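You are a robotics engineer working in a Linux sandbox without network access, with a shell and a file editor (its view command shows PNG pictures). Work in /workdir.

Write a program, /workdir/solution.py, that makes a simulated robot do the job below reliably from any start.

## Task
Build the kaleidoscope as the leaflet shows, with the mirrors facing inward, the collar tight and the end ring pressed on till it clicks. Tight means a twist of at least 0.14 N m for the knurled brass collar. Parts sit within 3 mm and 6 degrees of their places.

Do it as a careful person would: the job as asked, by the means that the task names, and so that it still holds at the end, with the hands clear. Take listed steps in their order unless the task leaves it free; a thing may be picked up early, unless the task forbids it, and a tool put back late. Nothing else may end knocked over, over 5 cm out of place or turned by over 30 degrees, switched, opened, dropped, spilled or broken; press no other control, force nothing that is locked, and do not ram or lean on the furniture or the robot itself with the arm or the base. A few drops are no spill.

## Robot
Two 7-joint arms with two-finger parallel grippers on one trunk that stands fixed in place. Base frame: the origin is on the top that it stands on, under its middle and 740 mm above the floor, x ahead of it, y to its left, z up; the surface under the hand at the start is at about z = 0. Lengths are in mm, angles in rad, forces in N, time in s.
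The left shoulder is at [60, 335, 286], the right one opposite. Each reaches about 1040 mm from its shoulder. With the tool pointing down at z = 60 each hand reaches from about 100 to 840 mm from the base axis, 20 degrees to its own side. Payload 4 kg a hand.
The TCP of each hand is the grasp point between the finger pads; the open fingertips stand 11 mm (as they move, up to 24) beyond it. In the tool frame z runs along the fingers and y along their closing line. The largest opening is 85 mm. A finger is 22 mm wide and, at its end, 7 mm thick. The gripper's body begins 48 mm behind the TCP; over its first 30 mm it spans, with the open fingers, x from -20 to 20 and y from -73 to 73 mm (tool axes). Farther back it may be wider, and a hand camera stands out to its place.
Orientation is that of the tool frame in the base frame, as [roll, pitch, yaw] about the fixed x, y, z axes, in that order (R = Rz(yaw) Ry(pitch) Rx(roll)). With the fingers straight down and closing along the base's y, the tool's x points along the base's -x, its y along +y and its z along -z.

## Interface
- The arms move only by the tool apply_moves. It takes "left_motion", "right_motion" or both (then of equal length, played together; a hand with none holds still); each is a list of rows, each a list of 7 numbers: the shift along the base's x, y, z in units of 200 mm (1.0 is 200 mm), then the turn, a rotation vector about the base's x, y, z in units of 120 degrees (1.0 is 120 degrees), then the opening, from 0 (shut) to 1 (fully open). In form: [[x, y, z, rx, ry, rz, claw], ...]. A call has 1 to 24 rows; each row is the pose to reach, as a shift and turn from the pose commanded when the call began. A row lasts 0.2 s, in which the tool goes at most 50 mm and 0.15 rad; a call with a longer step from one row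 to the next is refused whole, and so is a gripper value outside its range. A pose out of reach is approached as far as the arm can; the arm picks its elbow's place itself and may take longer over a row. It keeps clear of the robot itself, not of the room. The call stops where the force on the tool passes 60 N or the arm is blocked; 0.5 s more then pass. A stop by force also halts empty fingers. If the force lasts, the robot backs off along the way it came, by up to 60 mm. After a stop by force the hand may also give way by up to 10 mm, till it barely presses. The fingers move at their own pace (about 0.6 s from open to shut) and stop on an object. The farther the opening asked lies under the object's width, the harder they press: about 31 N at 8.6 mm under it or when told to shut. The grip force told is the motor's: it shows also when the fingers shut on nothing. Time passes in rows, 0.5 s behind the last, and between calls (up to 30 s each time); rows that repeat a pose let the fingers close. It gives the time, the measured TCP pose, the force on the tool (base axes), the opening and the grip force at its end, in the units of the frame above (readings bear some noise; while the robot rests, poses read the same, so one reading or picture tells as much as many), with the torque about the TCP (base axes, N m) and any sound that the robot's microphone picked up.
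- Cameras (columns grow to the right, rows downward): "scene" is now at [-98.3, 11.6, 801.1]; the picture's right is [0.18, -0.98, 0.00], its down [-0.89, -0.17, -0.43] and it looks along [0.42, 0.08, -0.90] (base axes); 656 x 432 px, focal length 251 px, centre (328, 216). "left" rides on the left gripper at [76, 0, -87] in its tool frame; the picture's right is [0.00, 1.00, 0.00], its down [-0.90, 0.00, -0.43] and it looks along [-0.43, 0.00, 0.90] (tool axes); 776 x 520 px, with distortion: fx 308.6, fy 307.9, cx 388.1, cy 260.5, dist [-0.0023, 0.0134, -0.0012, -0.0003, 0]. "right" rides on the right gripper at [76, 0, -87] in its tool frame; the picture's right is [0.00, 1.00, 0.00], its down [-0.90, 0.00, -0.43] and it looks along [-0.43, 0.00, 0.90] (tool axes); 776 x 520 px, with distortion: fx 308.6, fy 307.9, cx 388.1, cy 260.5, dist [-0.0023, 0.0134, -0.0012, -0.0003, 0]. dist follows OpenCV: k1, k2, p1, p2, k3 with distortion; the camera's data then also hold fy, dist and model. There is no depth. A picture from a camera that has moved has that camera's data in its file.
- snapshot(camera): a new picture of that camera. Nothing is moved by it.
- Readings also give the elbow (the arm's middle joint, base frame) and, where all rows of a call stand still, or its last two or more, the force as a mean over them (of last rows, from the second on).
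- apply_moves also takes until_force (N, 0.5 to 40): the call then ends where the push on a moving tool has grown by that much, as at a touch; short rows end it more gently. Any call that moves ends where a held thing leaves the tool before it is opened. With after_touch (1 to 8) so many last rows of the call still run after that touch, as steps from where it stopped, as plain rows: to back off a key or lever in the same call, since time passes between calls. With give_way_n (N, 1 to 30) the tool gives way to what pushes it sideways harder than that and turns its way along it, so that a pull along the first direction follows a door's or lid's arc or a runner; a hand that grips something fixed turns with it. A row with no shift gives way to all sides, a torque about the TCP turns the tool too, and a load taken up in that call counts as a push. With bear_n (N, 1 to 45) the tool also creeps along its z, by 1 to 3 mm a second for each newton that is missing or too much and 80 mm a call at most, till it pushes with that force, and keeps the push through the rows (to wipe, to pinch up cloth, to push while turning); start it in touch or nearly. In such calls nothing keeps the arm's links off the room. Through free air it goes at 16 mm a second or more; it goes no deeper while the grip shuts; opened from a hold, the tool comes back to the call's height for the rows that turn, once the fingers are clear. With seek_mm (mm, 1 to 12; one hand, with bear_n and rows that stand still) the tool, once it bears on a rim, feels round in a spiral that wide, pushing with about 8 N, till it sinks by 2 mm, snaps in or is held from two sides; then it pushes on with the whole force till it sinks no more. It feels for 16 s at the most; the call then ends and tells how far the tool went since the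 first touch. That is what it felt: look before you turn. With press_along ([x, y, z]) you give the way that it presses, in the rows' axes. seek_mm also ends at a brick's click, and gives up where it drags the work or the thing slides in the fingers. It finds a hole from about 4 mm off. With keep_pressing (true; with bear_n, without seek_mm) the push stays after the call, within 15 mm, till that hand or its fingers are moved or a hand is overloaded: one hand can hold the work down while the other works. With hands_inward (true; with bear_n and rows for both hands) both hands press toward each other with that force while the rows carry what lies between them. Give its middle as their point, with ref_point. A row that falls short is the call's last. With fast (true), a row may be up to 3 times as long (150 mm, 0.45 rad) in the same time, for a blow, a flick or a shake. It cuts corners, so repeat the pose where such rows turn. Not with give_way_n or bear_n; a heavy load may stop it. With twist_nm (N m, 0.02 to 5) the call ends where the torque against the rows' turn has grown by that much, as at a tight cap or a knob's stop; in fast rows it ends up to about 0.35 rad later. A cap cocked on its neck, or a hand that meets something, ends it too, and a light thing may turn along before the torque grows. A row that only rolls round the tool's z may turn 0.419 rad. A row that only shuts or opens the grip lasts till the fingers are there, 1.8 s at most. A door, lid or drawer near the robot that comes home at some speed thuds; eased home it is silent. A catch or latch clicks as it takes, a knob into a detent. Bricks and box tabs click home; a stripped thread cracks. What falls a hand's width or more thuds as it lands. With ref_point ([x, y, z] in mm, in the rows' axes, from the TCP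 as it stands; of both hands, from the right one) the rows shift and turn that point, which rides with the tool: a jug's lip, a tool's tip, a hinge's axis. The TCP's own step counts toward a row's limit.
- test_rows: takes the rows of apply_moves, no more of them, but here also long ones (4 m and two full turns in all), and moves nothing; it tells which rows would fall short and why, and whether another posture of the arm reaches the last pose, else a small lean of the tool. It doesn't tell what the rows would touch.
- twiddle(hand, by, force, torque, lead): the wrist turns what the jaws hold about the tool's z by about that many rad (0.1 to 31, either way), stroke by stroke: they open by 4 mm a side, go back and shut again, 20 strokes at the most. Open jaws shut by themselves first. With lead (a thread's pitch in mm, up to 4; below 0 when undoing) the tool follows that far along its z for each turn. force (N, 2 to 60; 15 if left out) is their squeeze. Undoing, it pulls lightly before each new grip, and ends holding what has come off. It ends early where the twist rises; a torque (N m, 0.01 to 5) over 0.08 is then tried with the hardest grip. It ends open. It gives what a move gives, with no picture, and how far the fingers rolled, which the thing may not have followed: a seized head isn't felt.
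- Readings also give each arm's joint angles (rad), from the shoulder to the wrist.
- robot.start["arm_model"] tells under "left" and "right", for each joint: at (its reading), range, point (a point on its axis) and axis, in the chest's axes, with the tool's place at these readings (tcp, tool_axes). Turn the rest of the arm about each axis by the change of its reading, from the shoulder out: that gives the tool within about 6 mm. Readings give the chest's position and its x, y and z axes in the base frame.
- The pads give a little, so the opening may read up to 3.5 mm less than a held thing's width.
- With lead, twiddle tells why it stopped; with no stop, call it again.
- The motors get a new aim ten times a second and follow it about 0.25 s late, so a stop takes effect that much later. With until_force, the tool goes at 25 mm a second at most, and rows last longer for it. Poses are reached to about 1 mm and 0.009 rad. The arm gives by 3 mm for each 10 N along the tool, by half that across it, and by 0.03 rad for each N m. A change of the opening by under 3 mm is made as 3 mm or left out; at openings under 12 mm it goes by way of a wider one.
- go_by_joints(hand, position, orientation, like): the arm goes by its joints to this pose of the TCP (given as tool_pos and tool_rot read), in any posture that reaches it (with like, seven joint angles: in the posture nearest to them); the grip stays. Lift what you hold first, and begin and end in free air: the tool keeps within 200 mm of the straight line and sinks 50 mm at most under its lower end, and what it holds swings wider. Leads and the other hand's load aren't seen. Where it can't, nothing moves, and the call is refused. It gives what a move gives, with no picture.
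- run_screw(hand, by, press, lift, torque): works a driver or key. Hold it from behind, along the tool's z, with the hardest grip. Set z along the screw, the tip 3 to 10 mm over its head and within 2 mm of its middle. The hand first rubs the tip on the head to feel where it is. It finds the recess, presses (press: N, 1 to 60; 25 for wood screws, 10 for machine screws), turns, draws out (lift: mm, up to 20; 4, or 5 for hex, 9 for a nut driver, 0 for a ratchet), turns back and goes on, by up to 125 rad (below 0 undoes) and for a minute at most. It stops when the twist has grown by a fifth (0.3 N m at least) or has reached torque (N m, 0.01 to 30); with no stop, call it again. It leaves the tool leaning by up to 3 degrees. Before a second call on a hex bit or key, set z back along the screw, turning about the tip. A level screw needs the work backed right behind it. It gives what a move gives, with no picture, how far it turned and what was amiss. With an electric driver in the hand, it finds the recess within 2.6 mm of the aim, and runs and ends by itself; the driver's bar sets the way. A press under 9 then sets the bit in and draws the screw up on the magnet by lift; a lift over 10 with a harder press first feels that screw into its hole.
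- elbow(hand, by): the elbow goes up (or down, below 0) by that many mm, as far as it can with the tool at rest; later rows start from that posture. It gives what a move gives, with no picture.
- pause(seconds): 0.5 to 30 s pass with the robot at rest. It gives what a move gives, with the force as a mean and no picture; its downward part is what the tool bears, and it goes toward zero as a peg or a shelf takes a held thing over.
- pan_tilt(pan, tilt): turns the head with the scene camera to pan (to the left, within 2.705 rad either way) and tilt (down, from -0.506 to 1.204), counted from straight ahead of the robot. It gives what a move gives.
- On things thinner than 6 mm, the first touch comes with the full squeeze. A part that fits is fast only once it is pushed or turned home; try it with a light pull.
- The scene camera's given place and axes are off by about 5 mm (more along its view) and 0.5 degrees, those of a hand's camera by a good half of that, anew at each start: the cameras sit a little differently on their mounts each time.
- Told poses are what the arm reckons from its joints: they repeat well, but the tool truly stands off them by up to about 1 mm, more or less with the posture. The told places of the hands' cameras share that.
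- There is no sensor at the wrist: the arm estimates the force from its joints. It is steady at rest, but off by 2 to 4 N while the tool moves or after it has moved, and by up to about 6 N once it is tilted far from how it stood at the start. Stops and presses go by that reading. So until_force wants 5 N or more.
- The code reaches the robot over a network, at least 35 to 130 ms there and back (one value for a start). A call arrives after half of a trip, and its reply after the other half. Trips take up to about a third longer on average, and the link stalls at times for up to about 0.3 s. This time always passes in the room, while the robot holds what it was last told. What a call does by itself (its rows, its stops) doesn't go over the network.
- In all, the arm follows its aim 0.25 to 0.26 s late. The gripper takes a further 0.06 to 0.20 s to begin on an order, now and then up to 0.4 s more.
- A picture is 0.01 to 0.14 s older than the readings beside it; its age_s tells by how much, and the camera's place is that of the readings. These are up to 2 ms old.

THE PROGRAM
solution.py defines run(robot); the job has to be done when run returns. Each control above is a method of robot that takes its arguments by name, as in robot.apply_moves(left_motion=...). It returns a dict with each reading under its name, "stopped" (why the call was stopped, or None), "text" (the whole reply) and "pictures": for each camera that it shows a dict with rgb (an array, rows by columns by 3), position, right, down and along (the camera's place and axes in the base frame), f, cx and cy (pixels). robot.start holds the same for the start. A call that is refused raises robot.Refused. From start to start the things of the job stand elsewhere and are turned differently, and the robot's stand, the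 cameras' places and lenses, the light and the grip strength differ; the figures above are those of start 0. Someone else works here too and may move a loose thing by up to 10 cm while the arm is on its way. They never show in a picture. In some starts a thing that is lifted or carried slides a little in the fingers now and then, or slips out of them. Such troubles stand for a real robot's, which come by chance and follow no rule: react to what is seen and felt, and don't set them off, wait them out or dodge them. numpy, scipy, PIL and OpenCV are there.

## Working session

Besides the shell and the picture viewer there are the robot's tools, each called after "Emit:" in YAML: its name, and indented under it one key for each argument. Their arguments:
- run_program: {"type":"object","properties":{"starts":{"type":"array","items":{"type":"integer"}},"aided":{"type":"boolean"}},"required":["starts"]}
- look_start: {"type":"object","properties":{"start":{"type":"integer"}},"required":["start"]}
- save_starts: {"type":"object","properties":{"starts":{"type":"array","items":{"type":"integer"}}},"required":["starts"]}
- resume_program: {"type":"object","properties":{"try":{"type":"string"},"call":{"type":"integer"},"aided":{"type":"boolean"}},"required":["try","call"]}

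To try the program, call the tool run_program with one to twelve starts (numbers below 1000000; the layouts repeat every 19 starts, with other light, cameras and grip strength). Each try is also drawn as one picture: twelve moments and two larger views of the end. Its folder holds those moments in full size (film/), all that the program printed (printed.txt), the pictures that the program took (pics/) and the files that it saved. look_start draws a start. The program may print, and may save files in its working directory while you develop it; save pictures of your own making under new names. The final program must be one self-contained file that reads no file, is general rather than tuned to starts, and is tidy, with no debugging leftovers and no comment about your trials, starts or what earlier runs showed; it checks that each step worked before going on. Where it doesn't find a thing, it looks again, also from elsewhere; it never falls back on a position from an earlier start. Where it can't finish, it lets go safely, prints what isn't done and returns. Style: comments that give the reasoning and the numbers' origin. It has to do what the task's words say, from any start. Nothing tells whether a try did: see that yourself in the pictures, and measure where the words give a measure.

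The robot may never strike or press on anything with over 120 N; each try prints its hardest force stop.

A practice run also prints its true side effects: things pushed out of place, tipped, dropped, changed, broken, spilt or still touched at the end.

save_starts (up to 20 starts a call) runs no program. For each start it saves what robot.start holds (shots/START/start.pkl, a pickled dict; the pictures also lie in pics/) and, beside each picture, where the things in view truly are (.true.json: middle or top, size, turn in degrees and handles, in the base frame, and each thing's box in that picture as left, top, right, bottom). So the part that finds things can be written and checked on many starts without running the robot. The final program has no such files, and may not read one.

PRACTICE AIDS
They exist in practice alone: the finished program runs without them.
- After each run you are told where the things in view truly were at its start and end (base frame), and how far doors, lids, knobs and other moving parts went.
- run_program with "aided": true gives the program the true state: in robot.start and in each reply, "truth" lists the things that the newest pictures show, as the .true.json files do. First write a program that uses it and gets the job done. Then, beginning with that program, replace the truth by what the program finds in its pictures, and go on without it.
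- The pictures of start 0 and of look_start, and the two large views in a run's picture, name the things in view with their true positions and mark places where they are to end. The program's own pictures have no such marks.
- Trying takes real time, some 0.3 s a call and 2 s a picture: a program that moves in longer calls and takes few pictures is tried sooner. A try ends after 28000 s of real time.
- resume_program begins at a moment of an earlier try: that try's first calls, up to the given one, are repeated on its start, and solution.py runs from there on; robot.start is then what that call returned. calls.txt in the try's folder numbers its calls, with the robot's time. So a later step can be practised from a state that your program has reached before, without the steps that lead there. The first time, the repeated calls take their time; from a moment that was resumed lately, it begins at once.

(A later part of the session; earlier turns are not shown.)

Emit:
run_program:
  starts: [2,14,12,13,16,18,19,21,22,28,33,36]

```text
start 2: the program ran to its end; ended at 501 s after 243 calls; force stops 0; side effects: none; picture: runs/030_start2/film.png
truly, at the start (base frame, mm): mirror strip middle [165.0, -65.0, 81.0], turned -90.0 degrees; mirror strip middle [165.0, -130.0, 81.0], turned -90.0 degrees; mirror strip middle [165.0, -195.0, 81.0], turned -90.0 degrees; frosted round pane middle [260.0, -415.0, 40.0], turned 0.0 degrees; knurled brass collar middle [270.0, -130.0, 35.0], turned 0.0 degrees; red end ring middle [260.0, -510.0, 32.0], turned 0.0 degrees; kaleidoscope leaflet middle [483.0, -409.0, 133.0], turned -94.0 degrees
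truly, at the end (base frame, mm): mirror strip middle [179.0, -300.0, 93.0], turned 91.0 degrees; mirror strip middle [196.0, -310.0, 93.0], turned -149.0 degrees; mirror strip middle [196.0, -290.0, 93.0], turned -28.0 degrees; clear round pane middle [190.0, -300.0, 159.0], turned 44.0 degrees; glass chip dish middle [191.0, -300.0, 169.0], turned -1.0 degrees; frosted round pane middle [191.0, -300.0, 177.0], turned 123.0 degrees; knurled brass collar middle [190.0, -300.0, 150.0], turned -180.0 degrees; red end ring middle [190.0, -300.0, 172.0], turned 78.0 degrees; kaleidoscope barrel middle [190.0, -300.0, 81.0], turned -89.0 degrees; kaleidoscope work board middle [225.0, -300.0, 24.0], turned -90.0 degrees; kaleidoscope leaflet middle [483.0, -409.0, 133.0], turned -94.0 degrees; checked cloth middle [293.0, 225.0, 21.0], its own corners [[407.0, 249.0, 1.0], [330.0, 149.0, 1.0], [250.0, 213.0, 31.0], [277.0, 357.0, 1.0]], 27% lying open
!!! MISS #38 it slipped out of the fingers
The kaleidoscope is built.

start 14: the program ran to its end; ended at 458 s after 209 calls; force stops 0; side effects: none; picture: runs/030_start14/film.png
truly, at the start (base frame, mm): mirror strip middle [165.0, -65.0, 81.0], turned -90.0 degrees; mirror strip middle [165.0, -130.0, 81.0], turned -90.0 degrees; mirror strip middle [165.0, -195.0, 81.0], turned -90.0 degrees; frosted round pane middle [260.0, -415.0, 40.0], turned 0.0 degrees; knurled brass collar middle [270.0, -130.0, 35.0], turned 0.0 degrees; red end ring middle [260.0, -510.0, 32.0], turned 0.0 degrees; kaleidoscope leaflet middle [475.0, -394.0, 133.0], turned -80.0 degrees
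truly, at the end (base frame, mm): mirror strip middle [179.0, -301.0, 93.0], turned 90.0 degrees; mirror strip middle [196.0, -310.0, 93.0], turned -149.0 degrees; mirror strip middle [196.0, -290.0, 93.0], turned -29.0 degrees; clear round pane middle [191.0, -299.0, 159.0], turned 42.0 degrees; glass chip dish middle [190.0, -300.0, 169.0], turned 0.0 degrees; frosted round pane middle [191.0, -301.0, 177.0], turned 122.0 degrees; knurled brass collar middle [190.0, -300.0, 150.0], turned -179.0 degrees; red end ring middle [190.0, -300.0, 172.0], turned 75.0 degrees; kaleidoscope barrel middle [190.0, -300.0, 81.0], turned -89.0 degrees; kaleidoscope work board middle [225.0, -300.0, 24.0], turned -90.0 degrees; kaleidoscope leaflet middle [475.0, -394.0, 133.0], turned -80.0 degrees; checked cloth middle [293.0, 225.0, 21.0], its own corners [[407.0, 249.0, 1.0], [330.0, 149.0, 1.0], [250.0, 213.0, 31.0], [277.0, 357.0, 1.0]], 27% lying open
The kaleidoscope is built.

start 12: the program ran to its end; ended at 442 s after 245 calls; force stops 0; side effects: none; picture: runs/030_start12/film.png
truly, at the start (base frame, mm): mirror strip middle [424.0, 403.0, 81.0], turned -135.0 degrees; mirror strip middle [378.0, 357.0, 81.0], turned -135.0 degrees; mirror strip middle [332.0, 311.0, 81.0], turned -135.0 degrees; clear round pane middle [180.0, 152.0, 40.0], turned -45.0 degrees; glass chip dish middle [113.0, 85.0, 28.0], turned -45.0 degrees; frosted round pane middle [244.0, 88.0, 40.0], turned -45.0 degrees; knurled brass collar middle [453.0, 283.0, 35.0], turned -45.0 degrees; red end ring middle [177.0, 21.0, 32.0], turned -45.0 degrees; kaleidoscope leaflet middle [473.0, 18.0, 133.0], turned -141.0 degrees
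truly, at the end (base frame, mm): clear round pane middle [276.0, 220.0, 159.0], turned 86.0 degrees; glass chip dish middle [276.0, 220.0, 169.0], turned 6.0 degrees; frosted round pane middle [276.0, 221.0, 177.0], turned -19.0 degrees; knurled brass collar middle [276.0, 219.0, 150.0], turned -71.0 degrees; red end ring middle [276.0, 219.0, 172.0], turned 0.0 degrees; kaleidoscope barrel middle [276.0, 219.0, 81.0], turned -135.0 degrees; kaleidoscope work board middle [301.0, 194.0, 24.0], turned -135.0 degrees; kaleidoscope leaflet middle [473.0, 18.0, 133.0], turned -141.0 degrees
The kaleidoscope is built.

start 13: the program ran to its end; ended at 414 s after 226 calls; force stops 0; side effects: none; picture: runs/030_start13/film.png
truly, at the start (base frame, mm): mirror strip middle [424.0, 403.0, 81.0], turned -135.0 degrees; mirror strip middle [378.0, 357.0, 81.0], turned -135.0 degrees; mirror strip middle [332.0, 311.0, 81.0], turned -135.0 degrees; clear round pane middle [180.0, 152.0, 40.0], turned -45.0 degrees; glass chip dish middle [113.0, 85.0, 28.0], turned -45.0 degrees; frosted round pane middle [244.0, 88.0, 40.0], turned -45.0 degrees; knurled brass collar middle [453.0, 283.0, 35.0], turned -45.0 degrees; red end ring middle [177.0, 21.0, 32.0], turned -45.0 degrees; kaleidoscope leaflet middle [490.0, 38.0, 133.0], turned -134.0 degrees; kaleidoscope barrel middle [276.0, 219.0, 81.0], turned -135.0 degrees
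truly, at the end (base frame, mm): glass chip dish middle [276.0, 219.0, 169.0], turned 15.0 degrees; frosted round pane middle [277.0, 218.0, 177.0], turned -17.0 degrees; knurled brass collar middle [276.0, 219.0, 150.0], turned -73.0 degrees; red end ring middle [276.0, 219.0, 172.0], turned 4.0 degrees; kaleidoscope barrel middle [276.0, 219.0, 81.0], turned -134.0 degrees; kaleidoscope work board middle [301.0, 194.0, 24.0], turned -135.0 degrees; kaleidoscope leaflet middle [490.0, 38.0, 133.0], turned -134.0 degrees
The kaleidoscope is built.

start 16: the program ran to its end; ended at 407 s after 215 calls; force stops 0; side effects: none; picture: runs/030_start16/film.png
truly, at the start (base frame, mm): mirror strip middle [424.0, 403.0, 81.0], turned -135.0 degrees; mirror strip middle [378.0, 357.0, 81.0], turned -135.0 degrees; mirror strip middle [332.0, 311.0, 81.0], turned -135.0 degrees; clear round pane middle [180.0, 152.0, 40.0], turned -45.0 degrees; glass chip dish middle [113.0, 85.0, 28.0], turned -45.0 degrees; frosted round pane middle [244.0, 88.0, 40.0], turned -45.0 degrees; knurled brass collar middle [453.0, 283.0, 35.0], turned -45.0 degrees; red end ring middle [177.0, 21.0, 32.0], turned -45.0 degrees; kaleidoscope leaflet middle [532.0, 101.0, 133.0], turned -138.0 degrees; kaleidoscope barrel middle [276.0, 219.0, 81.0], turned -135.0 degrees
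truly, at the end (base frame, mm): glass chip dish middle [276.0, 219.0, 169.0], turned 15.0 degrees; frosted round pane middle [276.0, 219.0, 177.0], turned -17.0 degrees; knurled brass collar middle [276.0, 219.0, 150.0], turned -74.0 degrees; red end ring middle [276.0, 219.0, 172.0], turned 0.0 degrees; kaleidoscope barrel middle [276.0, 219.0, 81.0], turned -134.0 degrees; kaleidoscope work board middle [301.0, 194.0, 24.0], turned -135.0 degrees; kaleidoscope leaflet middle [532.0, 101.0, 133.0], turned -138.0 degrees
!!! MISS #19 it slipped out of the fingers
The kaleidoscope is built.

start 18: the program ran to its end; ended at 393 s after 196 calls; force stops 0; side effects: none; picture: runs/030_start18/film.png
truly, at the start (base frame, mm): mirror strip middle [424.0, 474.0, 81.0], turned -135.0 degrees; mirror strip middle [378.0, 428.0, 81.0], turned -135.0 degrees; mirror strip middle [332.0, 382.0, 81.0], turned -135.0 degrees; clear round pane middle [180.0, 223.0, 40.0], turned -45.0 degrees; glass chip dish middle [113.0, 156.0, 28.0], turned -45.0 degrees; frosted round pane middle [244.0, 159.0, 40.0], turned -45.0 degrees; knurled brass collar middle [453.0, 354.0, 35.0], turned -45.0 degrees; red end ring middle [177.0, 92.0, 32.0], turned -45.0 degrees; kaleidoscope leaflet middle [438.0, 63.0, 133.0], turned -139.0 degrees; kaleidoscope barrel middle [276.0, 290.0, 81.0], turned -135.0 degrees
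truly, at the end (base frame, mm): clear round pane middle [275.0, 290.0, 159.0], turned 88.0 degrees; glass chip dish middle [276.0, 290.0, 169.0], turned 60.0 degrees; frosted round pane middle [276.0, 289.0, 177.0], turned 2.0 degrees; knurled brass collar middle [276.0, 290.0, 150.0], turned -64.0 degrees; red end ring middle [276.0, 290.0, 172.0], turned 15.0 degrees; kaleidoscope barrel middle [276.0, 290.0, 81.0], turned -134.0 degrees; kaleidoscope work board middle [301.0, 265.0, 24.0], turned -135.0 degrees; kaleidoscope leaflet middle [438.0, 63.0, 133.0], turned -139.0 degrees
The kaleidoscope is built.

start 19: the program ran to its end; ended at 404 s after 215 calls; force stops 0; side effects: none; picture: runs/030_start19/film.png
truly, at the start (base frame, mm): mirror strip middle [424.0, 403.0, 81.0], turned -135.0 degrees; mirror strip middle [378.0, 357.0, 81.0], turned -135.0 degrees; mirror strip middle [332.0, 311.0, 81.0], turned -135.0 degrees; clear round pane middle [180.0, 152.0, 40.0], turned -45.0 degrees; glass chip dish middle [113.0, 85.0, 28.0], turned -45.0 degrees; frosted round pane middle [244.0, 88.0, 40.0], turned -45.0 degrees; knurled brass collar middle [453.0, 283.0, 35.0], turned -45.0 degrees; red end ring middle [177.0, 21.0, 32.0], turned -45.0 degrees; kaleidoscope leaflet middle [534.0, 87.0, 133.0], turned -137.0 degrees; kaleidoscope barrel middle [276.0, 219.0, 81.0], turned -135.0 degrees; checked cloth middle [720.0, 518.0, 21.0], its own corners [[818.0, 454.0, 1.0], [692.0, 438.0, 1.0], [681.0, 539.0, 31.0], [802.0, 622.0, 1.0]], 27% lying open
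truly, at the end (base frame, mm): mirror strip middle [273.0, 208.0, 93.0], turned 166.0 degrees; clear round pane middle [275.0, 219.0, 159.0], turned 46.0 degrees; glass chip dish middle [276.0, 219.0, 169.0], turned 15.0 degrees; frosted round pane middle [277.0, 219.0, 177.0], turned -17.0 degrees; knurled brass collar middle [276.0, 219.0, 150.0], turned -73.0 degrees; red end ring middle [276.0, 219.0, 172.0], turned 0.0 degrees; kaleidoscope barrel middle [276.0, 219.0, 81.0], turned -134.0 degrees; kaleidoscope work board middle [301.0, 194.0, 24.0], turned -135.0 degrees; kaleidoscope leaflet middle [534.0, 87.0, 133.0], turned -137.0 degrees
The kaleidoscope is built.

start 21: the program ran to its end; ended at 433 s after 191 calls; force stops 0; side effects: none; picture: runs/030_start21/film.png
truly, at the start (base frame, mm): mirror strip middle [165.0, -65.0, 81.0], turned -90.0 degrees; mirror strip middle [165.0, -130.0, 81.0], turned -90.0 degrees; mirror strip middle [165.0, -195.0, 81.0], turned -90.0 degrees; frosted round pane middle [260.0, -415.0, 40.0], turned 0.0 degrees; knurled brass collar middle [270.0, -130.0, 35.0], turned 0.0 degrees; red end ring middle [260.0, -510.0, 32.0], turned 0.0 degrees; kaleidoscope leaflet middle [483.0, -409.0, 133.0], turned -94.0 degrees; kaleidoscope barrel middle [190.0, -300.0, 81.0], turned -90.0 degrees; kaleidoscope work board middle [225.0, -300.0, 24.0], turned -90.0 degrees
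truly, at the end (base frame, mm): mirror strip middle [179.0, -301.0, 93.0], turned 91.0 degrees; mirror strip middle [196.0, -310.0, 93.0], turned -150.0 degrees; mirror strip middle [196.0, -290.0, 93.0], turned -29.0 degrees; clear round pane middle [189.0, -300.0, 159.0], turned 76.0 degrees; glass chip dish middle [191.0, -300.0, 169.0], turned 134.0 degrees; frosted round pane middle [260.0, -415.0, 40.0], turned 0.0 degrees; knurled brass collar middle [190.0, -300.0, 150.0], turned -178.0 degrees; red end ring middle [260.0, -510.0, 32.0], turned 0.0 degrees; kaleidoscope barrel middle [190.0, -300.0, 81.0], turned -89.0 degrees; kaleidoscope work board middle [225.0, -300.0, 24.0], turned -90.0 degrees; checked cloth middle [293.0, 225.0, 21.0], its own corners [[407.0, 249.0, 1.0], [330.0, 149.0, 1.0], [250.0, 213.0, 31.0], [277.0, 357.0, 1.0]], 27% lying open; kaleidoscope leaflet middle [483.0, -409.0, 133.0], turned -94.0 degrees
Stopped at frosted pane: the right hand finds no free way. Not done: frosted pane, end ring.

start 22: the program ran to its end; ended at 381 s after 195 calls; force stops 0; side effects: none; picture: runs/030_start22/film.png
truly, at the start (base frame, mm): mirror strip middle [424.0, 403.0, 81.0], turned -135.0 degrees; mirror strip middle [378.0, 357.0, 81.0], turned -135.0 degrees; mirror strip middle [332.0, 311.0, 81.0], turned -135.0 degrees; clear round pane middle [180.0, 152.0, 40.0], turned -45.0 degrees; glass chip dish middle [113.0, 85.0, 28.0], turned -45.0 degrees; frosted round pane middle [244.0, 88.0, 40.0], turned -45.0 degrees; knurled brass collar middle [453.0, 283.0, 35.0], turned -45.0 degrees; red end ring middle [177.0, 21.0, 32.0], turned -45.0 degrees; kaleidoscope leaflet middle [503.0, 54.0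, 133.0], turned -130.0 degrees; kaleidoscope barrel middle [276.0, 219.0, 81.0], turned -135.0 degrees
truly, at the end (base frame, mm): clear round pane middle [276.0, 219.0, 159.0], turned 47.0 degrees; glass chip dish middle [275.0, 219.0, 169.0], turned 21.0 degrees; frosted round pane middle [275.0, 219.0, 177.0], turned -17.0 degrees; knurled brass collar middle [276.0, 219.0, 150.0], turned -74.0 degrees; red end ring middle [276.0, 219.0, 172.0], turned 0.0 degrees; kaleidoscope barrel middle [276.0, 219.0, 81.0], turned -134.0 degrees; kaleidoscope work board middle [301.0, 194.0, 24.0], turned -135.0 degrees; kaleidoscope leaflet middle [503.0, 54.0, 133.0], turned -130.0 degrees
!!! MISS #19 it slipped out of the fingers
The kaleidoscope is built.

start 28: the program ran to its end; ended at 451 s after 220 calls; force stops 0; side effects: none; picture: runs/030_start28/film.png
truly, at the start (base frame, mm): mirror strip middle [165.0, -65.0, 81.0], turned -90.0 degrees; mirror strip middle [165.0, -130.0, 81.0], turned -90.0 degrees; mirror strip middle [165.0, -195.0, 81.0], turned -90.0 degrees; clear round pane middle [170.0, -415.0, 40.0], turned 0.0 degrees; glass chip dish middle [170.0, -510.0, 28.0], turned 0.0 degrees; frosted round pane middle [260.0, -415.0, 40.0], turned 0.0 degrees; knurled brass collar middle [270.0, -130.0, 35.0], turned 0.0 degrees; red end ring middle [260.0, -510.0, 32.0], turned 0.0 degrees; kaleidoscope leaflet middle [469.0, -410.0, 133.0], turned -91.0 degrees; kaleidoscope barrel middle [190.0, -300.0, 81.0], turned -90.0 degrees; kaleidoscope work board middle [225.0, -300.0, 24.0], turned -90.0 degrees
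truly, at the end (base frame, mm): mirror strip middle [179.0, -300.0, 93.0], turned 90.0 degrees; mirror strip middle [195.0, -310.0, 93.0], turned -149.0 degrees; mirror strip middle [195.0, -290.0, 93.0], turned -30.0 degrees; clear round pane middle [190.0, -300.0, 159.0], turned 43.0 degrees; glass chip dish middle [190.0, -300.0, 169.0], turned 0.0 degrees; frosted round pane middle [189.0, -299.0, 177.0], turned 136.0 degrees; knurled brass collar middle [190.0, -300.0, 150.0], turned -179.0 degrees; red end ring middle [190.0, -300.0, 172.0], turned 75.0 degrees; kaleidoscope barrel middle [190.0, -300.0, 81.0], turned -90.0 degrees; kaleidoscope work board middle [225.0, -300.0, 24.0], turned -90.0 degrees; kaleidoscope leaflet middle [469.0, -410.0, 133.0], turned -91.0 degrees; checked cloth middle [293.0, 225.0, 21.0], its own corners [[407.0, 249.0, 1.0], [330.0, 149.0, 1.0], [250.0, 213.0, 31.0], [277.0, 357.0, 1.0]], 27% lying open
The kaleidoscope is built.

start 33: the program ran to its end; ended at 408 s after 187 calls; force stops 0; side effects: none; picture: runs/030_start33/film.png
truly, at the start (base frame, mm): mirror strip middle [165.0, -65.0, 81.0], turned -90.0 degrees; mirror strip middle [165.0, -130.0, 81.0], turned -90.0 degrees; mirror strip middle [165.0, -195.0, 81.0], turned -90.0 degrees; frosted round pane middle [260.0, -415.0, 40.0], turned 0.0 degrees; knurled brass collar middle [270.0, -130.0, 35.0], turned 0.0 degrees; red end ring middle [260.0, -510.0, 32.0], turned 0.0 degrees; kaleidoscope leaflet middle [475.0, -394.0, 133.0], turned -80.0 degrees; kaleidoscope barrel middle [190.0, -300.0, 81.0], turned -90.0 degrees
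truly, at the end (base frame, mm): mirror strip middle [179.0, -300.0, 93.0], turned 91.0 degrees; mirror strip middle [196.0, -309.0, 93.0], turned -150.0 degrees; mirror strip middle [195.0, -290.0, 93.0], turned -29.0 degrees; clear round pane middle [190.0, -300.0, 159.0], turned 76.0 degrees; glass chip dish middle [190.0, -300.0, 169.0], turned 142.0 degrees; frosted round pane middle [260.0, -415.0, 40.0], turned 0.0 degrees; knurled brass collar middle [190.0, -300.0, 150.0], turned -180.0 degrees; red end ring middle [260.0, -510.0, 32.0], turned 0.0 degrees; kaleidoscope barrel middle [190.0, -300.0, 81.0], turned -89.0 degrees; kaleidoscope work board middle [225.0, -300.0, 24.0], turned -90.0 degrees; checked cloth middle [293.0, 225.0, 21.0], its own corners [[407.0, 249.0, 1.0], [330.0, 149.0, 1.0], [250.0, 213.0, 31.0], [277.0, 357.0, 1.0]], 27% lying open; kaleidoscope leaflet middle [475.0, -394.0, 133.0], turned -80.0 degrees
Stopped at frosted pane: the right hand finds no free way. Not done: frosted pane, end ring.

start 36: the program ran to its end; ended at 475 s after 230 calls; force stops 0; side effects: none; picture: runs/030_start36/film.png
truly, at the start (base frame, mm): mirror strip middle [165.0, -65.0, 81.0], turned -90.0 degrees; mirror strip middle [165.0, -130.0, 81.0], turned -90.0 degrees; mirror strip middle [165.0, -195.0, 81.0], turned -90.0 degrees; frosted round pane middle [260.0, -415.0, 40.0], turned 0.0 degrees; knurled brass collar middle [270.0, -130.0, 35.0], turned 0.0 degrees; red end ring middle [260.0, -510.0, 32.0], turned 0.0 degrees; kaleidoscope leaflet middle [460.0, -415.0, 133.0], turned -92.0 degrees; kaleidoscope barrel middle [190.0, -300.0, 81.0], turned -90.0 degrees; kaleidoscope work board middle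 [225.0, -300.0, 24.0], turned -90.0 degrees; checked cloth middle [293.0, 225.0, 21.0], its own corners [[407.0, 249.0, 1.0], [330.0, 149.0, 1.0], [250.0, 213.0, 31.0], [277.0, 357.0, 1.0]], 27% lying open
truly, at the end (base frame, mm): mirror strip middle [179.0, -300.0, 93.0], turned 91.0 degrees; mirror strip middle [196.0, -309.0, 93.0], turned -149.0 degrees; mirror strip middle [196.0, -290.0, 93.0], turned -29.0 degrees; clear round pane middle [190.0, -299.0, 159.0], turned 44.0 degrees; glass chip dish middle [190.0, -300.0, 169.0], turned -1.0 degrees; frosted round pane middle [191.0, -301.0, 177.0], turned 122.0 degrees; knurled brass collar middle [190.0, -300.0, 150.0], turned -180.0 degrees; red end ring middle [190.0, -300.0, 172.0], turned 79.0 degrees; kaleidoscope barrel middle [190.0, -300.0, 81.0], turned -89.0 degrees; kaleidoscope work board middle [225.0, -300.0, 24.0], turned -90.0 degrees; kaleidoscope leaflet middle [460.0, -415.0, 133.0], turned -92.0 degrees; checked cloth middle [293.0, 225.0, 21.0], its own corners [[407.0, 249.0, 1.0], [330.0, 149.0, 1.0], [250.0, 213.0, 31.0], [277.0, 357.0, 1.0]], 27% lying open
!!! MISS #24 it slipped out of the fingers
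The kaleidoscope is built.
```

```bash
cd /workdir && for s in 21 33; do echo == $s; awk '/=== step 6/{p=1} p' runs/030_start$s/log.txt | cut -c1-230 | tail -75; done
```

```text
== 21
#133 snap right
#134 R t333 elbow [ 197.4 -325.9  289.9] az-74.8 tl0.0 roll103 q7 100 sw5 [  8. -24.   4. 127.   2.  77.] F [1.4, -0.3, -0.7] w 85.2 right hand out of reach, approached as far as the arm can: row 1
#135 R t334 n3 [ 186.4 -363.8  200.9] az-75.3 tl-0.3 roll120 q7 111 sw9 [  3. -19.  13. 142.   5.  56.] F [0.8, -0.3, -0.6] w 85.2
#136 snap right
#137 R t338 n17 [ 195.3 -350.1  210.4] az-150.0 tl-0.0 roll38 q7 46 sw-5 [-24. -18. -10. 140.  -4.  58.] F [0.6, -1.5, -1.1] w 85.2
#138 snap right
#139 R t341 n10 [ 145.3 -255.4  258.2] az-179.8 tl12.2 roll-26 q7 -1 sw-23 [-28. -21. -35. 129. -13.  81.] F [2.6, 0.0, -0.2] w 85.2
#140 snap right
#141 R t343 elbow [ 145.1 -255.3  258.2] az-179.8 tl12.2 roll-26 q7 -6 sw-17 [-17. -19. -29. 130. -11.  80.] F [1.9, 0.3, -0.7] w 85.2 right hand out of reach, approached as far as the arm can: row 1
#142 R t348 n20 [ 175.9 -274.1  200.5] az74.9 tl0.1 roll-131 q7 -94 sw-31 [-36. -26. -35. 141. -17.  61.] F [1.4, -1.4, -0.1] w 85.2
#143 snap right
#144 R t350 elbow [ 176.1 -274.1  200.6] az75.1 tl-0.0 roll-131 q7 -108 sw-18 [-15. -21. -25. 142. -10.  58.] F [1.0, -0.4, -1.5] w 85.2 right hand out of reach, approached as far as the arm can: row 1
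#145 R t352 n4 [ 198.7 -234.4  280.3] az-254.9 tl-0.2 roll-110 q7 -92 sw-17 [ -4. -20. -24. 125.  -8.  74.] F [2.1, -1.2, -0.7] w 85.2
#146 snap right
    calibrate [-0.37  0.4  -0.57] [ 2.59  3.85 -4.19] [ 190.64 -299.86  135.  ] 0.24
        [ 190.49 -300.49  135.  ] q0.89 g-0.16
        [ 190.9  -300.09  135.  ] q0.99 g0.01
        [ 190.86 -299.68  135.  ] q1.00 g-0.03
        [ 189.92 -299.36  135.  ] q1.00 g-0.08
        [ 190.75 -299.93  135.  ] q0.99 g-0.03
        [ 190.39 -299.65  135.  ] q0.89 g-0.15 
    plan_part clear pane cost 35 right tilt 25 pick 105 put 180 [0.8s]
#147 R t358 n22 [ 210.3 -448.6  169.2] az78.3 tl16.2 roll-45 q7 -33 sw-1 [-45.   5.  14. 134. -15.  54.] F [1.7, -0.4, -0.1] w 60.4
#148 R t360 n4 [ 171.3 -418.2  106.9] az-254.8 tl25.1 roll-19 q7 -4 sw-3 [-48.  20.  10. 139. -14.  46.] F [1.7, 0.0, -0.3] w 60.0
#149 snap right
    spot clear pane [ 170.91 -414.56   38.  ] q1.00 g-0.10 board [ -19.98 -114.65   38.  ] 
#150 R t363 n10 uf6 [ 172.  -416.9   60.6] az-254.8 tl25.0 roll-19 q7 1 sw-3 [-50.  30.   7. 141. -19.  35.] F [0.6, -0.8, 0.1] w 60.0
    settle #151 err [ 0.45  0.41 -0.1 ] 
#152 R t366 n1 [ 171.  -416.5   61.1] az-254.8 tl25.0 roll-19 q7 1 sw-3 [-50.  29.   8. 142. -19.  35.] F [-0.2, 1.2, -0.7] w 43.6
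#153 R t367 n3 [ 171.  -417.1  106.3] az-254.8 tl24.9 roll-19 q7 -4 sw-3 [-48.  20.  10. 139. -15.  46.] F [1.7, 0.3, -0.8] w 43.6
#154 R t370 n13 [ 147.8 -299.   214.2] az-179.8 tl24.5 roll-8 q7 -5 sw0 [-12.  -2. -19. 134.  -4.  72.] F [0.7, 0.6, -1.2] w 43.6
#155 snap right
    fit_round [ 190.16 -299.82  135.  ] q1.00 g0.14 d [-0.48  0.04] 
#156 R t372 n2 [ 192.3 -300.3  205.5] az-180.0 tl25.3 roll-6 q7 -7 sw4 [-11.   6. -19. 128.  -1.  71.] F [0.8, 2.0, -0.6] w 43.6
    settle #165 err [-0.13  0.25  0.2 ] 
#166 R t385 n5 uf8 [ 192.2 -300.1  194.1] az-180.0 tl25.0 roll-7 q7 -8 sw4 [-11.   8. -19. 129.  -1.  68.] F [1.5, 0.0, -1.4] w 43.6
#167 R t387 n11 uf8 [ 192.3 -300.5  189.1] az-180.0 tl25.0 roll-6 q7 -8 sw4 [-11.   8. -19. 130.  -1.  67.] F [1.0, 0.8, -0.3] w 43.6 TOUCH
#168 R t388 n1 [ 192.3 -300.5  189.1] az-180.0 tl25.0 roll-6 q7 -8 sw4 [-11.   8. -19. 130.  -1.  67.] F [1.2, 0.7, -1.0] w 54.4
    land_part bottom 166.0 (landing 166.5) 
#169 R t389 n1 [ 191.9 -300.1  195.4] az-180.1 tl25.0 roll-7 q7 -8 sw4 [-11.   7. -19. 129.  -1.  68.] F [1.0, 0.2, -0.7] w 54.4
#170 R t393 n16 [ 181.3 -265.   223.5] az-255.3 tl-0.2 roll-104 q7 -66 sw-34 [-36. -27. -36. 137. -17.  67.] F [1.6, 0.8, -0.5] w 54.4
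#171 snap right
    fit_round [ 190.5  -299.41  157.3 ] q0.75 g-0.01 d [0.34 0.41] 
    lies_in_place clear pane True 
=== step 7 after call 171
    plan_part chip dish cost 33 right tilt 25 pick 45 put 180 
#172 R t400 n21 [ 170.7 -510.1   94.9] az45.4 tl25.4 roll-48 q7 -48 sw19 [-114.   29.  -36.  136.   -7.   35.] F [0.2, -0.9, 0.2] w 66.4
#173 snap right
    spot chip dish [ 171.74 -509.34   20.  ] q0.78 g0.09 board [ -19.37 -209.44   20.  ] 
#174 R t402 n9 uf6 [ 170.  -510.1   49.6] az45.3 tl25.3 roll-48 q7 -49 sw20 [-110.   37.  -32.  138.   -4.   24.] F [1.1, -1.0, -0.4] w 66.4
    settle #176 err [-0.24 -0.15  0.22] 
#177 R t406 n1 [ 170.6 -510.2   50.3] az45.3 tl25.2 roll-48 q7 -49 sw20 [-110.   37.  -32.  138.   -4.   24.] F [1.3, -0.1, 0.2] w 50.4
#178 R t408 n3 [ 170.7 -509.4   95.7] az45.3 tl25.2 roll-48 q7 -49 sw19 [-115.   29.  -37.  136.   -7.   35.] F [0.1, -0.8, -1.3] w 50.4
#179 R t413 n21 [ 147. -301.  220.] az-180.1 tl24.7 roll-8 q7 14 sw-18 [-83. -12. -76. 132.  -8.  76.] F [1.9, 1.5, -0.5] w 50.4
#180 snap right
    fit_round [ 190.23 -299.77  157.3 ] q0.67 g0.01 d [-0.41  0.09] 
#181 R t414 n2 [ 192.  -299.5  211.6] az-179.5 tl25.1 roll-6 q7 22 sw-25 [-110.  -19.  -97.  127.  -12.   76.] F [1.1, -0.1, -1.2] w 50.4
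    settle #183 err [0.2 0.2 0.3] 
#184 R t418 n5 uf8 [ 191.2 -300.2  199.3] az-180.2 tl25.1 roll-7 q7 24 sw-27 [-113.  -21.  -99.  128.  -14.   74.] F [0.6, 0.4, -0.2] w 50.4
#185 R t421 n14 uf8 [ 190.7 -300.1  190.3] az-180.0 tl25.1 roll-7 q7 26 sw-28 [-115.  -22. -100.  129.  -15.   72.] F [0.0, 1.9, -0.9] w 50.4 TOUCH
#186 R t423 n1 [ 191.7 -300.3  190.3] az-180.0 tl25.1 roll-7 q7 26 sw-28 [-115.  -22. -100.  129.  -15.   72.] F [0.8, 0.8, -1.3] w 60.4
    land_part bottom 160.0 (landing 160.5) 
#187 R t424 n1 [ 191.2 -300.1  211.7] az-180.0 tl25.0 roll-7 q7 22 sw-26 [-110.  -19.  -97.  127.  -12.   76.] F [-0.2, 1.8, -2.3] w 60.4
#188 R t428 n16 [ 181.6 -265.1  240.2] az-255.0 tl0.4 roll-102 q7 -14 sw-88 [-85. -53. -35. 134. -27.  93.] F [0.5, 0.0, 0.0] w 60.4
#189 snap right
    fit_round [ 191.73 -300.14  160.5 ] q0.93 g0.10 d [ 1.5  -0.37] 
    lies_in_place chip dish True 
=== step 8 after call 189
    plan_part frosted pane cost 9 right tilt 5 pick 120 put 75 
    plan gap 0 rows 11 [1.1s]
    plan gap 0 rows 11 [1.1s]
    plan gap 0 rows 11 [1.0s]
Stopped at frosted pane: the right hand finds no free way. Not done: frosted pane, end ring.
#190 R t432 n1 [ 181.5 -265.1  240.5] az-254.9 tl0.3 roll-102 q7 -14 sw-89 [-85. -53. -34. 134. -27.  93.] F [0.6, 0.0, -0.1] w 60.4
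#191 R t433 n2 [ 181.1 -264.9  289.6] az-254.9 tl0.4 roll-102 q7 -17 sw-89 [-83. -51. -30. 126. -24. 100.] F [0.4, -0.6, -1.6] w 60.4
== 33
#134 snap right
#135 R t317 elbow [ 197.5 -324.6  291.3] az-75.4 tl-0.3 roll103 q7 84 sw20 [ 35. -26.  18. 127.   8.  78.] F [0.3, 0.7, -2.2] w 85.1 right hand out of reach, approached as far as the arm can: row 1
#136 R t319 n4 [ 184.9 -364.4  200.4] az-74.8 tl-0.1 roll121 q7 115 sw6 [ -4. -18.   8. 142.   3.  56.] F [-0.8, 0.4, -0.9] w 85.1
#137 snap right
#138 R t323 n16 [ 191.8 -348.7  210.4] az-150.0 tl-0.2 roll38 q7 39 sw0 [-10. -19.  -1. 140.  -0.  58.] F [0.4, 0.3, -0.6] w 85.1
#139 snap right
#140 R t326 n10 [ 142.8 -252.6  258.4] az-179.8 tl12.1 roll-28 q7 -9 sw-16 [-12. -19. -27. 130. -11.  79.] F [-0.8, -0.4, -0.8] w 85.1
#141 snap right
#142 R t331 n19 [ 177.2 -272.9  200.1] az75.0 tl0.3 roll-130 q7 -97 sw-28 [-32. -24. -34. 141. -16.  60.] F [0.2, 1.4, 0.2] w 85.1
#143 snap right
#144 R t333 elbow [ 177.5 -272.8  200.2] az75.0 tl0.2 roll-131 q7 -116 sw-11 [ -2. -19. -18. 142.  -7.  56.] F [-1.0, 1.1, -1.1] w 85.1 right hand out of reach, approached as far as the arm can: row 1
#145 R t335 n4 [ 199.6 -233.8  280.8] az-255.1 tl-0.1 roll-110 q7 -97 sw-11 [  8. -19. -17. 125.  -6.  73.] F [0.2, 0.7, -1.5] w 85.1
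#146 snap right
    calibrate [ 1.87 -4.    7.45] [-1.44 -2.56  2.81] [ 189.81 -298.81  135.  ] 0.19
        [ 188.68 -299.92  140.  ] q0.78 g-0.02
        [ 187.97 -299.33  145.  ] q1.00 g-0.18
        [ 189.43 -297.88  145.  ] q0.97 g-0.28
        [ 190.72 -298.07  140.  ] q0.94 g0.22
        [ 190.89 -299.69  145.  ] q0.97 g-0.23
        [ 190.89 -298.16  140.  ] q0.89 g0.07 
    plan_part clear pane cost 35 right tilt 25 pick 105 put 180 [0.6s]
#147 R t341 n22 [ 210.7 -447.8  168.9] az78.5 tl15.8 roll-45 q7 -32 sw-1 [-34.   5.  25. 135. -16.  53.] F [0.5, 0.9, -0.4] w 60.3
#148 R t342 n4 [ 171.3 -416.7  106.7] az-254.6 tl25.0 roll-19 q7 1 sw-7 [-40.  21.  20. 139. -18.  47.] F [0.7, 0.5, 0.1] w 60.3
#149 snap right
    spot clear pane [ 170.   -413.97   38.  ] q1.00 g-0.11 board [ -19.88 -115.15   38.  ] 
#150 R t345 n10 uf6 [ 170.6 -415.8   61.1] az-254.7 tl25.0 roll-19 q7 8 sw-7 [-43.  30.  17. 142. -25.  37.] F [-0.6, 1.1, 0.2] w 59.9
    settle #150 err [ 0.42 -0.06  0.  ] 
#151 R t347 n1 [ 170.6 -415.8   61.2] az-254.7 tl24.9 roll-19 q7 8 sw-7 [-43.  30.  17. 142. -25.  37.] F [-0.6, 1.0, 0.4] w 43.7
#152 R t348 n3 [ 170.8 -416.1  106. ] az-254.7 tl24.9 roll-19 q7 1 sw-7 [-39.  21.  21. 140. -18.  47.] F [-0.9, 1.2, -1.2] w 43.7
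#153 R t351 n13 [ 146.9 -298.7  214.2] az-179.9 tl25.4 roll-8 q7 -6 sw1 [ -2.  -1. -10. 134.  -4.  73.] F [0.5, -0.1, -0.6] w 43.7
#154 snap right
    fit_round [ 189.48 -298.86  135.  ] q0.99 g0.04 d [-0.33 -0.05] 
#155 R t352 n2 [ 191.4 -298.5  205.7] az-180.0 tl25.0 roll-7 q7 -6 sw2 [ -2.   6.  -9. 129.  -2.  71.] F [-0.7, 0.6, 0.7] w 43.7
    settle #158 err [ 0.16  0.05 -0.2 ] 
#159 R t357 n5 uf8 [ 191.8 -298.7  193.7] az-180.1 tl24.8 roll-7 q7 -6 sw2 [ -2.   7.  -9. 130.  -2.  68.] F [-1.4, 0.9, 0.4] w 43.7
#160 R t360 n10 uf8 [ 191.3 -298.8  189.2] az-180.1 tl24.8 roll-7 q7 -6 sw2 [ -2.   7.  -9. 131.  -2.  67.] F [-0.4, 0.4, 1.5] w 43.7 TOUCH
#161 R t361 n1 [ 191.3 -298.8  189.2] az-180.1 tl24.8 roll-7 q7 -6 sw2 [ -2.   8.  -9. 131.  -2.  67.] F [-0.7, 0.8, 0.3] w 54.4
    land_part bottom 166.0 (landing 166.5) 
#162 R t362 n1 [ 191.4 -298.9  195.3] az-180.1 tl24.7 roll-7 q7 -6 sw2 [ -2.   6.  -9. 130.  -2.  68.] F [-0.8, 0.1, -0.9] w 54.4
#163 R t366 n16 [ 180.2 -264.3  223.1] az-255.0 tl-0.0 roll-104 q7 -74 sw-25 [-24. -24. -31. 137. -13.  65.] F [0.5, -0.1, -0.5] w 54.4
#164 snap right
    fit_round [ 190.03 -298.8   157.3 ] q0.93 g-0.05 d [0.55 0.06] 
    lies_in_place clear pane True 
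=== step 7 after call 164
    plan_part chip dish cost 33 right tilt 25 pick 45 put 180 [0.6s]
#165 R t372 n21 [ 168.8 -509.5   94.8] az44.9 tl25.1 roll-48 q7 -39 sw13 [-107.   26.  -25.  137.  -16.   36.] F [-0.5, 0.7, 1.4] w 66.2
#166 snap right
    spot chip dish [ 170.12 -508.72   20.  ] q0.76 g0.08 board [ -19.82 -209.9    20.  ] 
#167 R t374 n9 uf6 [ 169.2 -509.7   50.3] az45.0 tl24.9 roll-49 q7 -37 sw15 [-104.   35.  -23.  139.  -15.   25.] F [1.0, 1.4, 0.3] w 66.2
    settle #167 err [-0.21 -0.16  0.22] 
#168 R t376 n1 [ 169.3 -509.6   50.4] az45.0 tl24.9 roll-49 q7 -37 sw15 [-104.   35.  -23.  139.  -15.   25.] F [0.6, 1.4, 0.7] w 50.3
#169 R t377 n3 [ 169.7 -509.2   95.9] az44.9 tl25.1 roll-49 q7 -38 sw12 [-106.   26.  -24.  136.  -17.   36.] F [-1.7, 0.4, -1.6] w 50.3
#170 R t382 n22 [ 165.4 -474.8  219.9] az-179.8 tl25.0 roll32 q7 13 sw13 [-84.  12. -59. 124.  20.  75.] F [-1.0, -0.2, -1.0] w 50.0
#171 R t384 n5 [ 145.1 -298.7  220.1] az-179.9 tl25.0 roll-8 q7 4 sw-9 [-74.  -6. -74. 132.  -5.  75.] F [-0.2, 0.6, -0.1] w 50.0
#172 snap right
    fit_round [ 189.51 -298.97  157.3 ] q0.89 g-0.10 d [-0.3  -0.16] 
#173 R t385 n2 [ 192.1 -298.8  211.3] az-180.1 tl25.2 roll-7 q7 -24 sw19 [-54.  16. -72. 127.   7.  73.] F [-1.4, 0.2, 0.5] w 50.0
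    settle #179 err [-0.02 -0.2   0.81] 
#180 R t394 n5 uf8 [ 191.2 -299.2  199.6] az-180.2 tl25.1 roll-7 q7 -25 sw20 [-52.  18. -70. 128.   8.  70.] F [-1.3, -0.5, 0.3] w 50.0
#181 R t397 n15 uf8 [ 190.4 -299.3  190.8] az-180.1 tl25.1 roll-7 q7 -27 sw21 [-50.  19. -69. 129.   9.  68.] F [-1.0, -0.6, 1.7] w 50.0 TOUCH
#182 R t398 n1 [ 190.8 -298.8  190.8] az-180.1 tl25.1 roll-7 q7 -27 sw21 [-50.  19. -68. 129.   9.  68.] F [-0.7, 1.0, -0.2] w 60.3
    land_part bottom 160.4 (landing 160.5) 
#183 R t399 n1 [ 190.3 -298.8  211.1] az-180.1 tl24.9 roll-7 q7 -23 sw18 [-54.  15. -71. 127.   6.  72.] F [1.0, -0.6, -0.8] w 60.3
#184 R t403 n16 [ 180.6 -264.   240.1] az-255.1 tl0.2 roll-103 q7 -15 sw-89 [-84. -53. -34. 134. -27.  93.] F [0.3, 1.7, -0.6] w 60.3
#185 snap right
    fit_round [ 190.31 -298.87  160.5 ] q0.94 g0.08 d [0.8 0.1] 
    lies_in_place chip dish True 
=== step 8 after call 185
    plan_part frosted pane cost 10 right tilt 5 pick 135 put 75 
    plan gap -5 rows 12 [1.5s]
    plan gap -2 rows 16 [1.2s]
    plan gap -2 rows 14 [1.1s]
Stopped at frosted pane: the right hand finds no free way. Not done: frosted pane, end ring.
#186 R t407 n1 [ 180.6 -264.1  240.5] az-255.0 tl0.1 roll-103 q7 -15 sw-89 [-84. -53. -34. 134. -27.  93.] F [-0.2, 2.0, -1.1] w 60.3
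#187 R t408 n2 [ 180.3 -264.1  290.6] az-255.0 tl-0.0 roll-104 q7 -18 sw-89 [-82. -51. -30. 126. -23. 100.] F [-0.3, 0.7, -0.8] w 60.3
```

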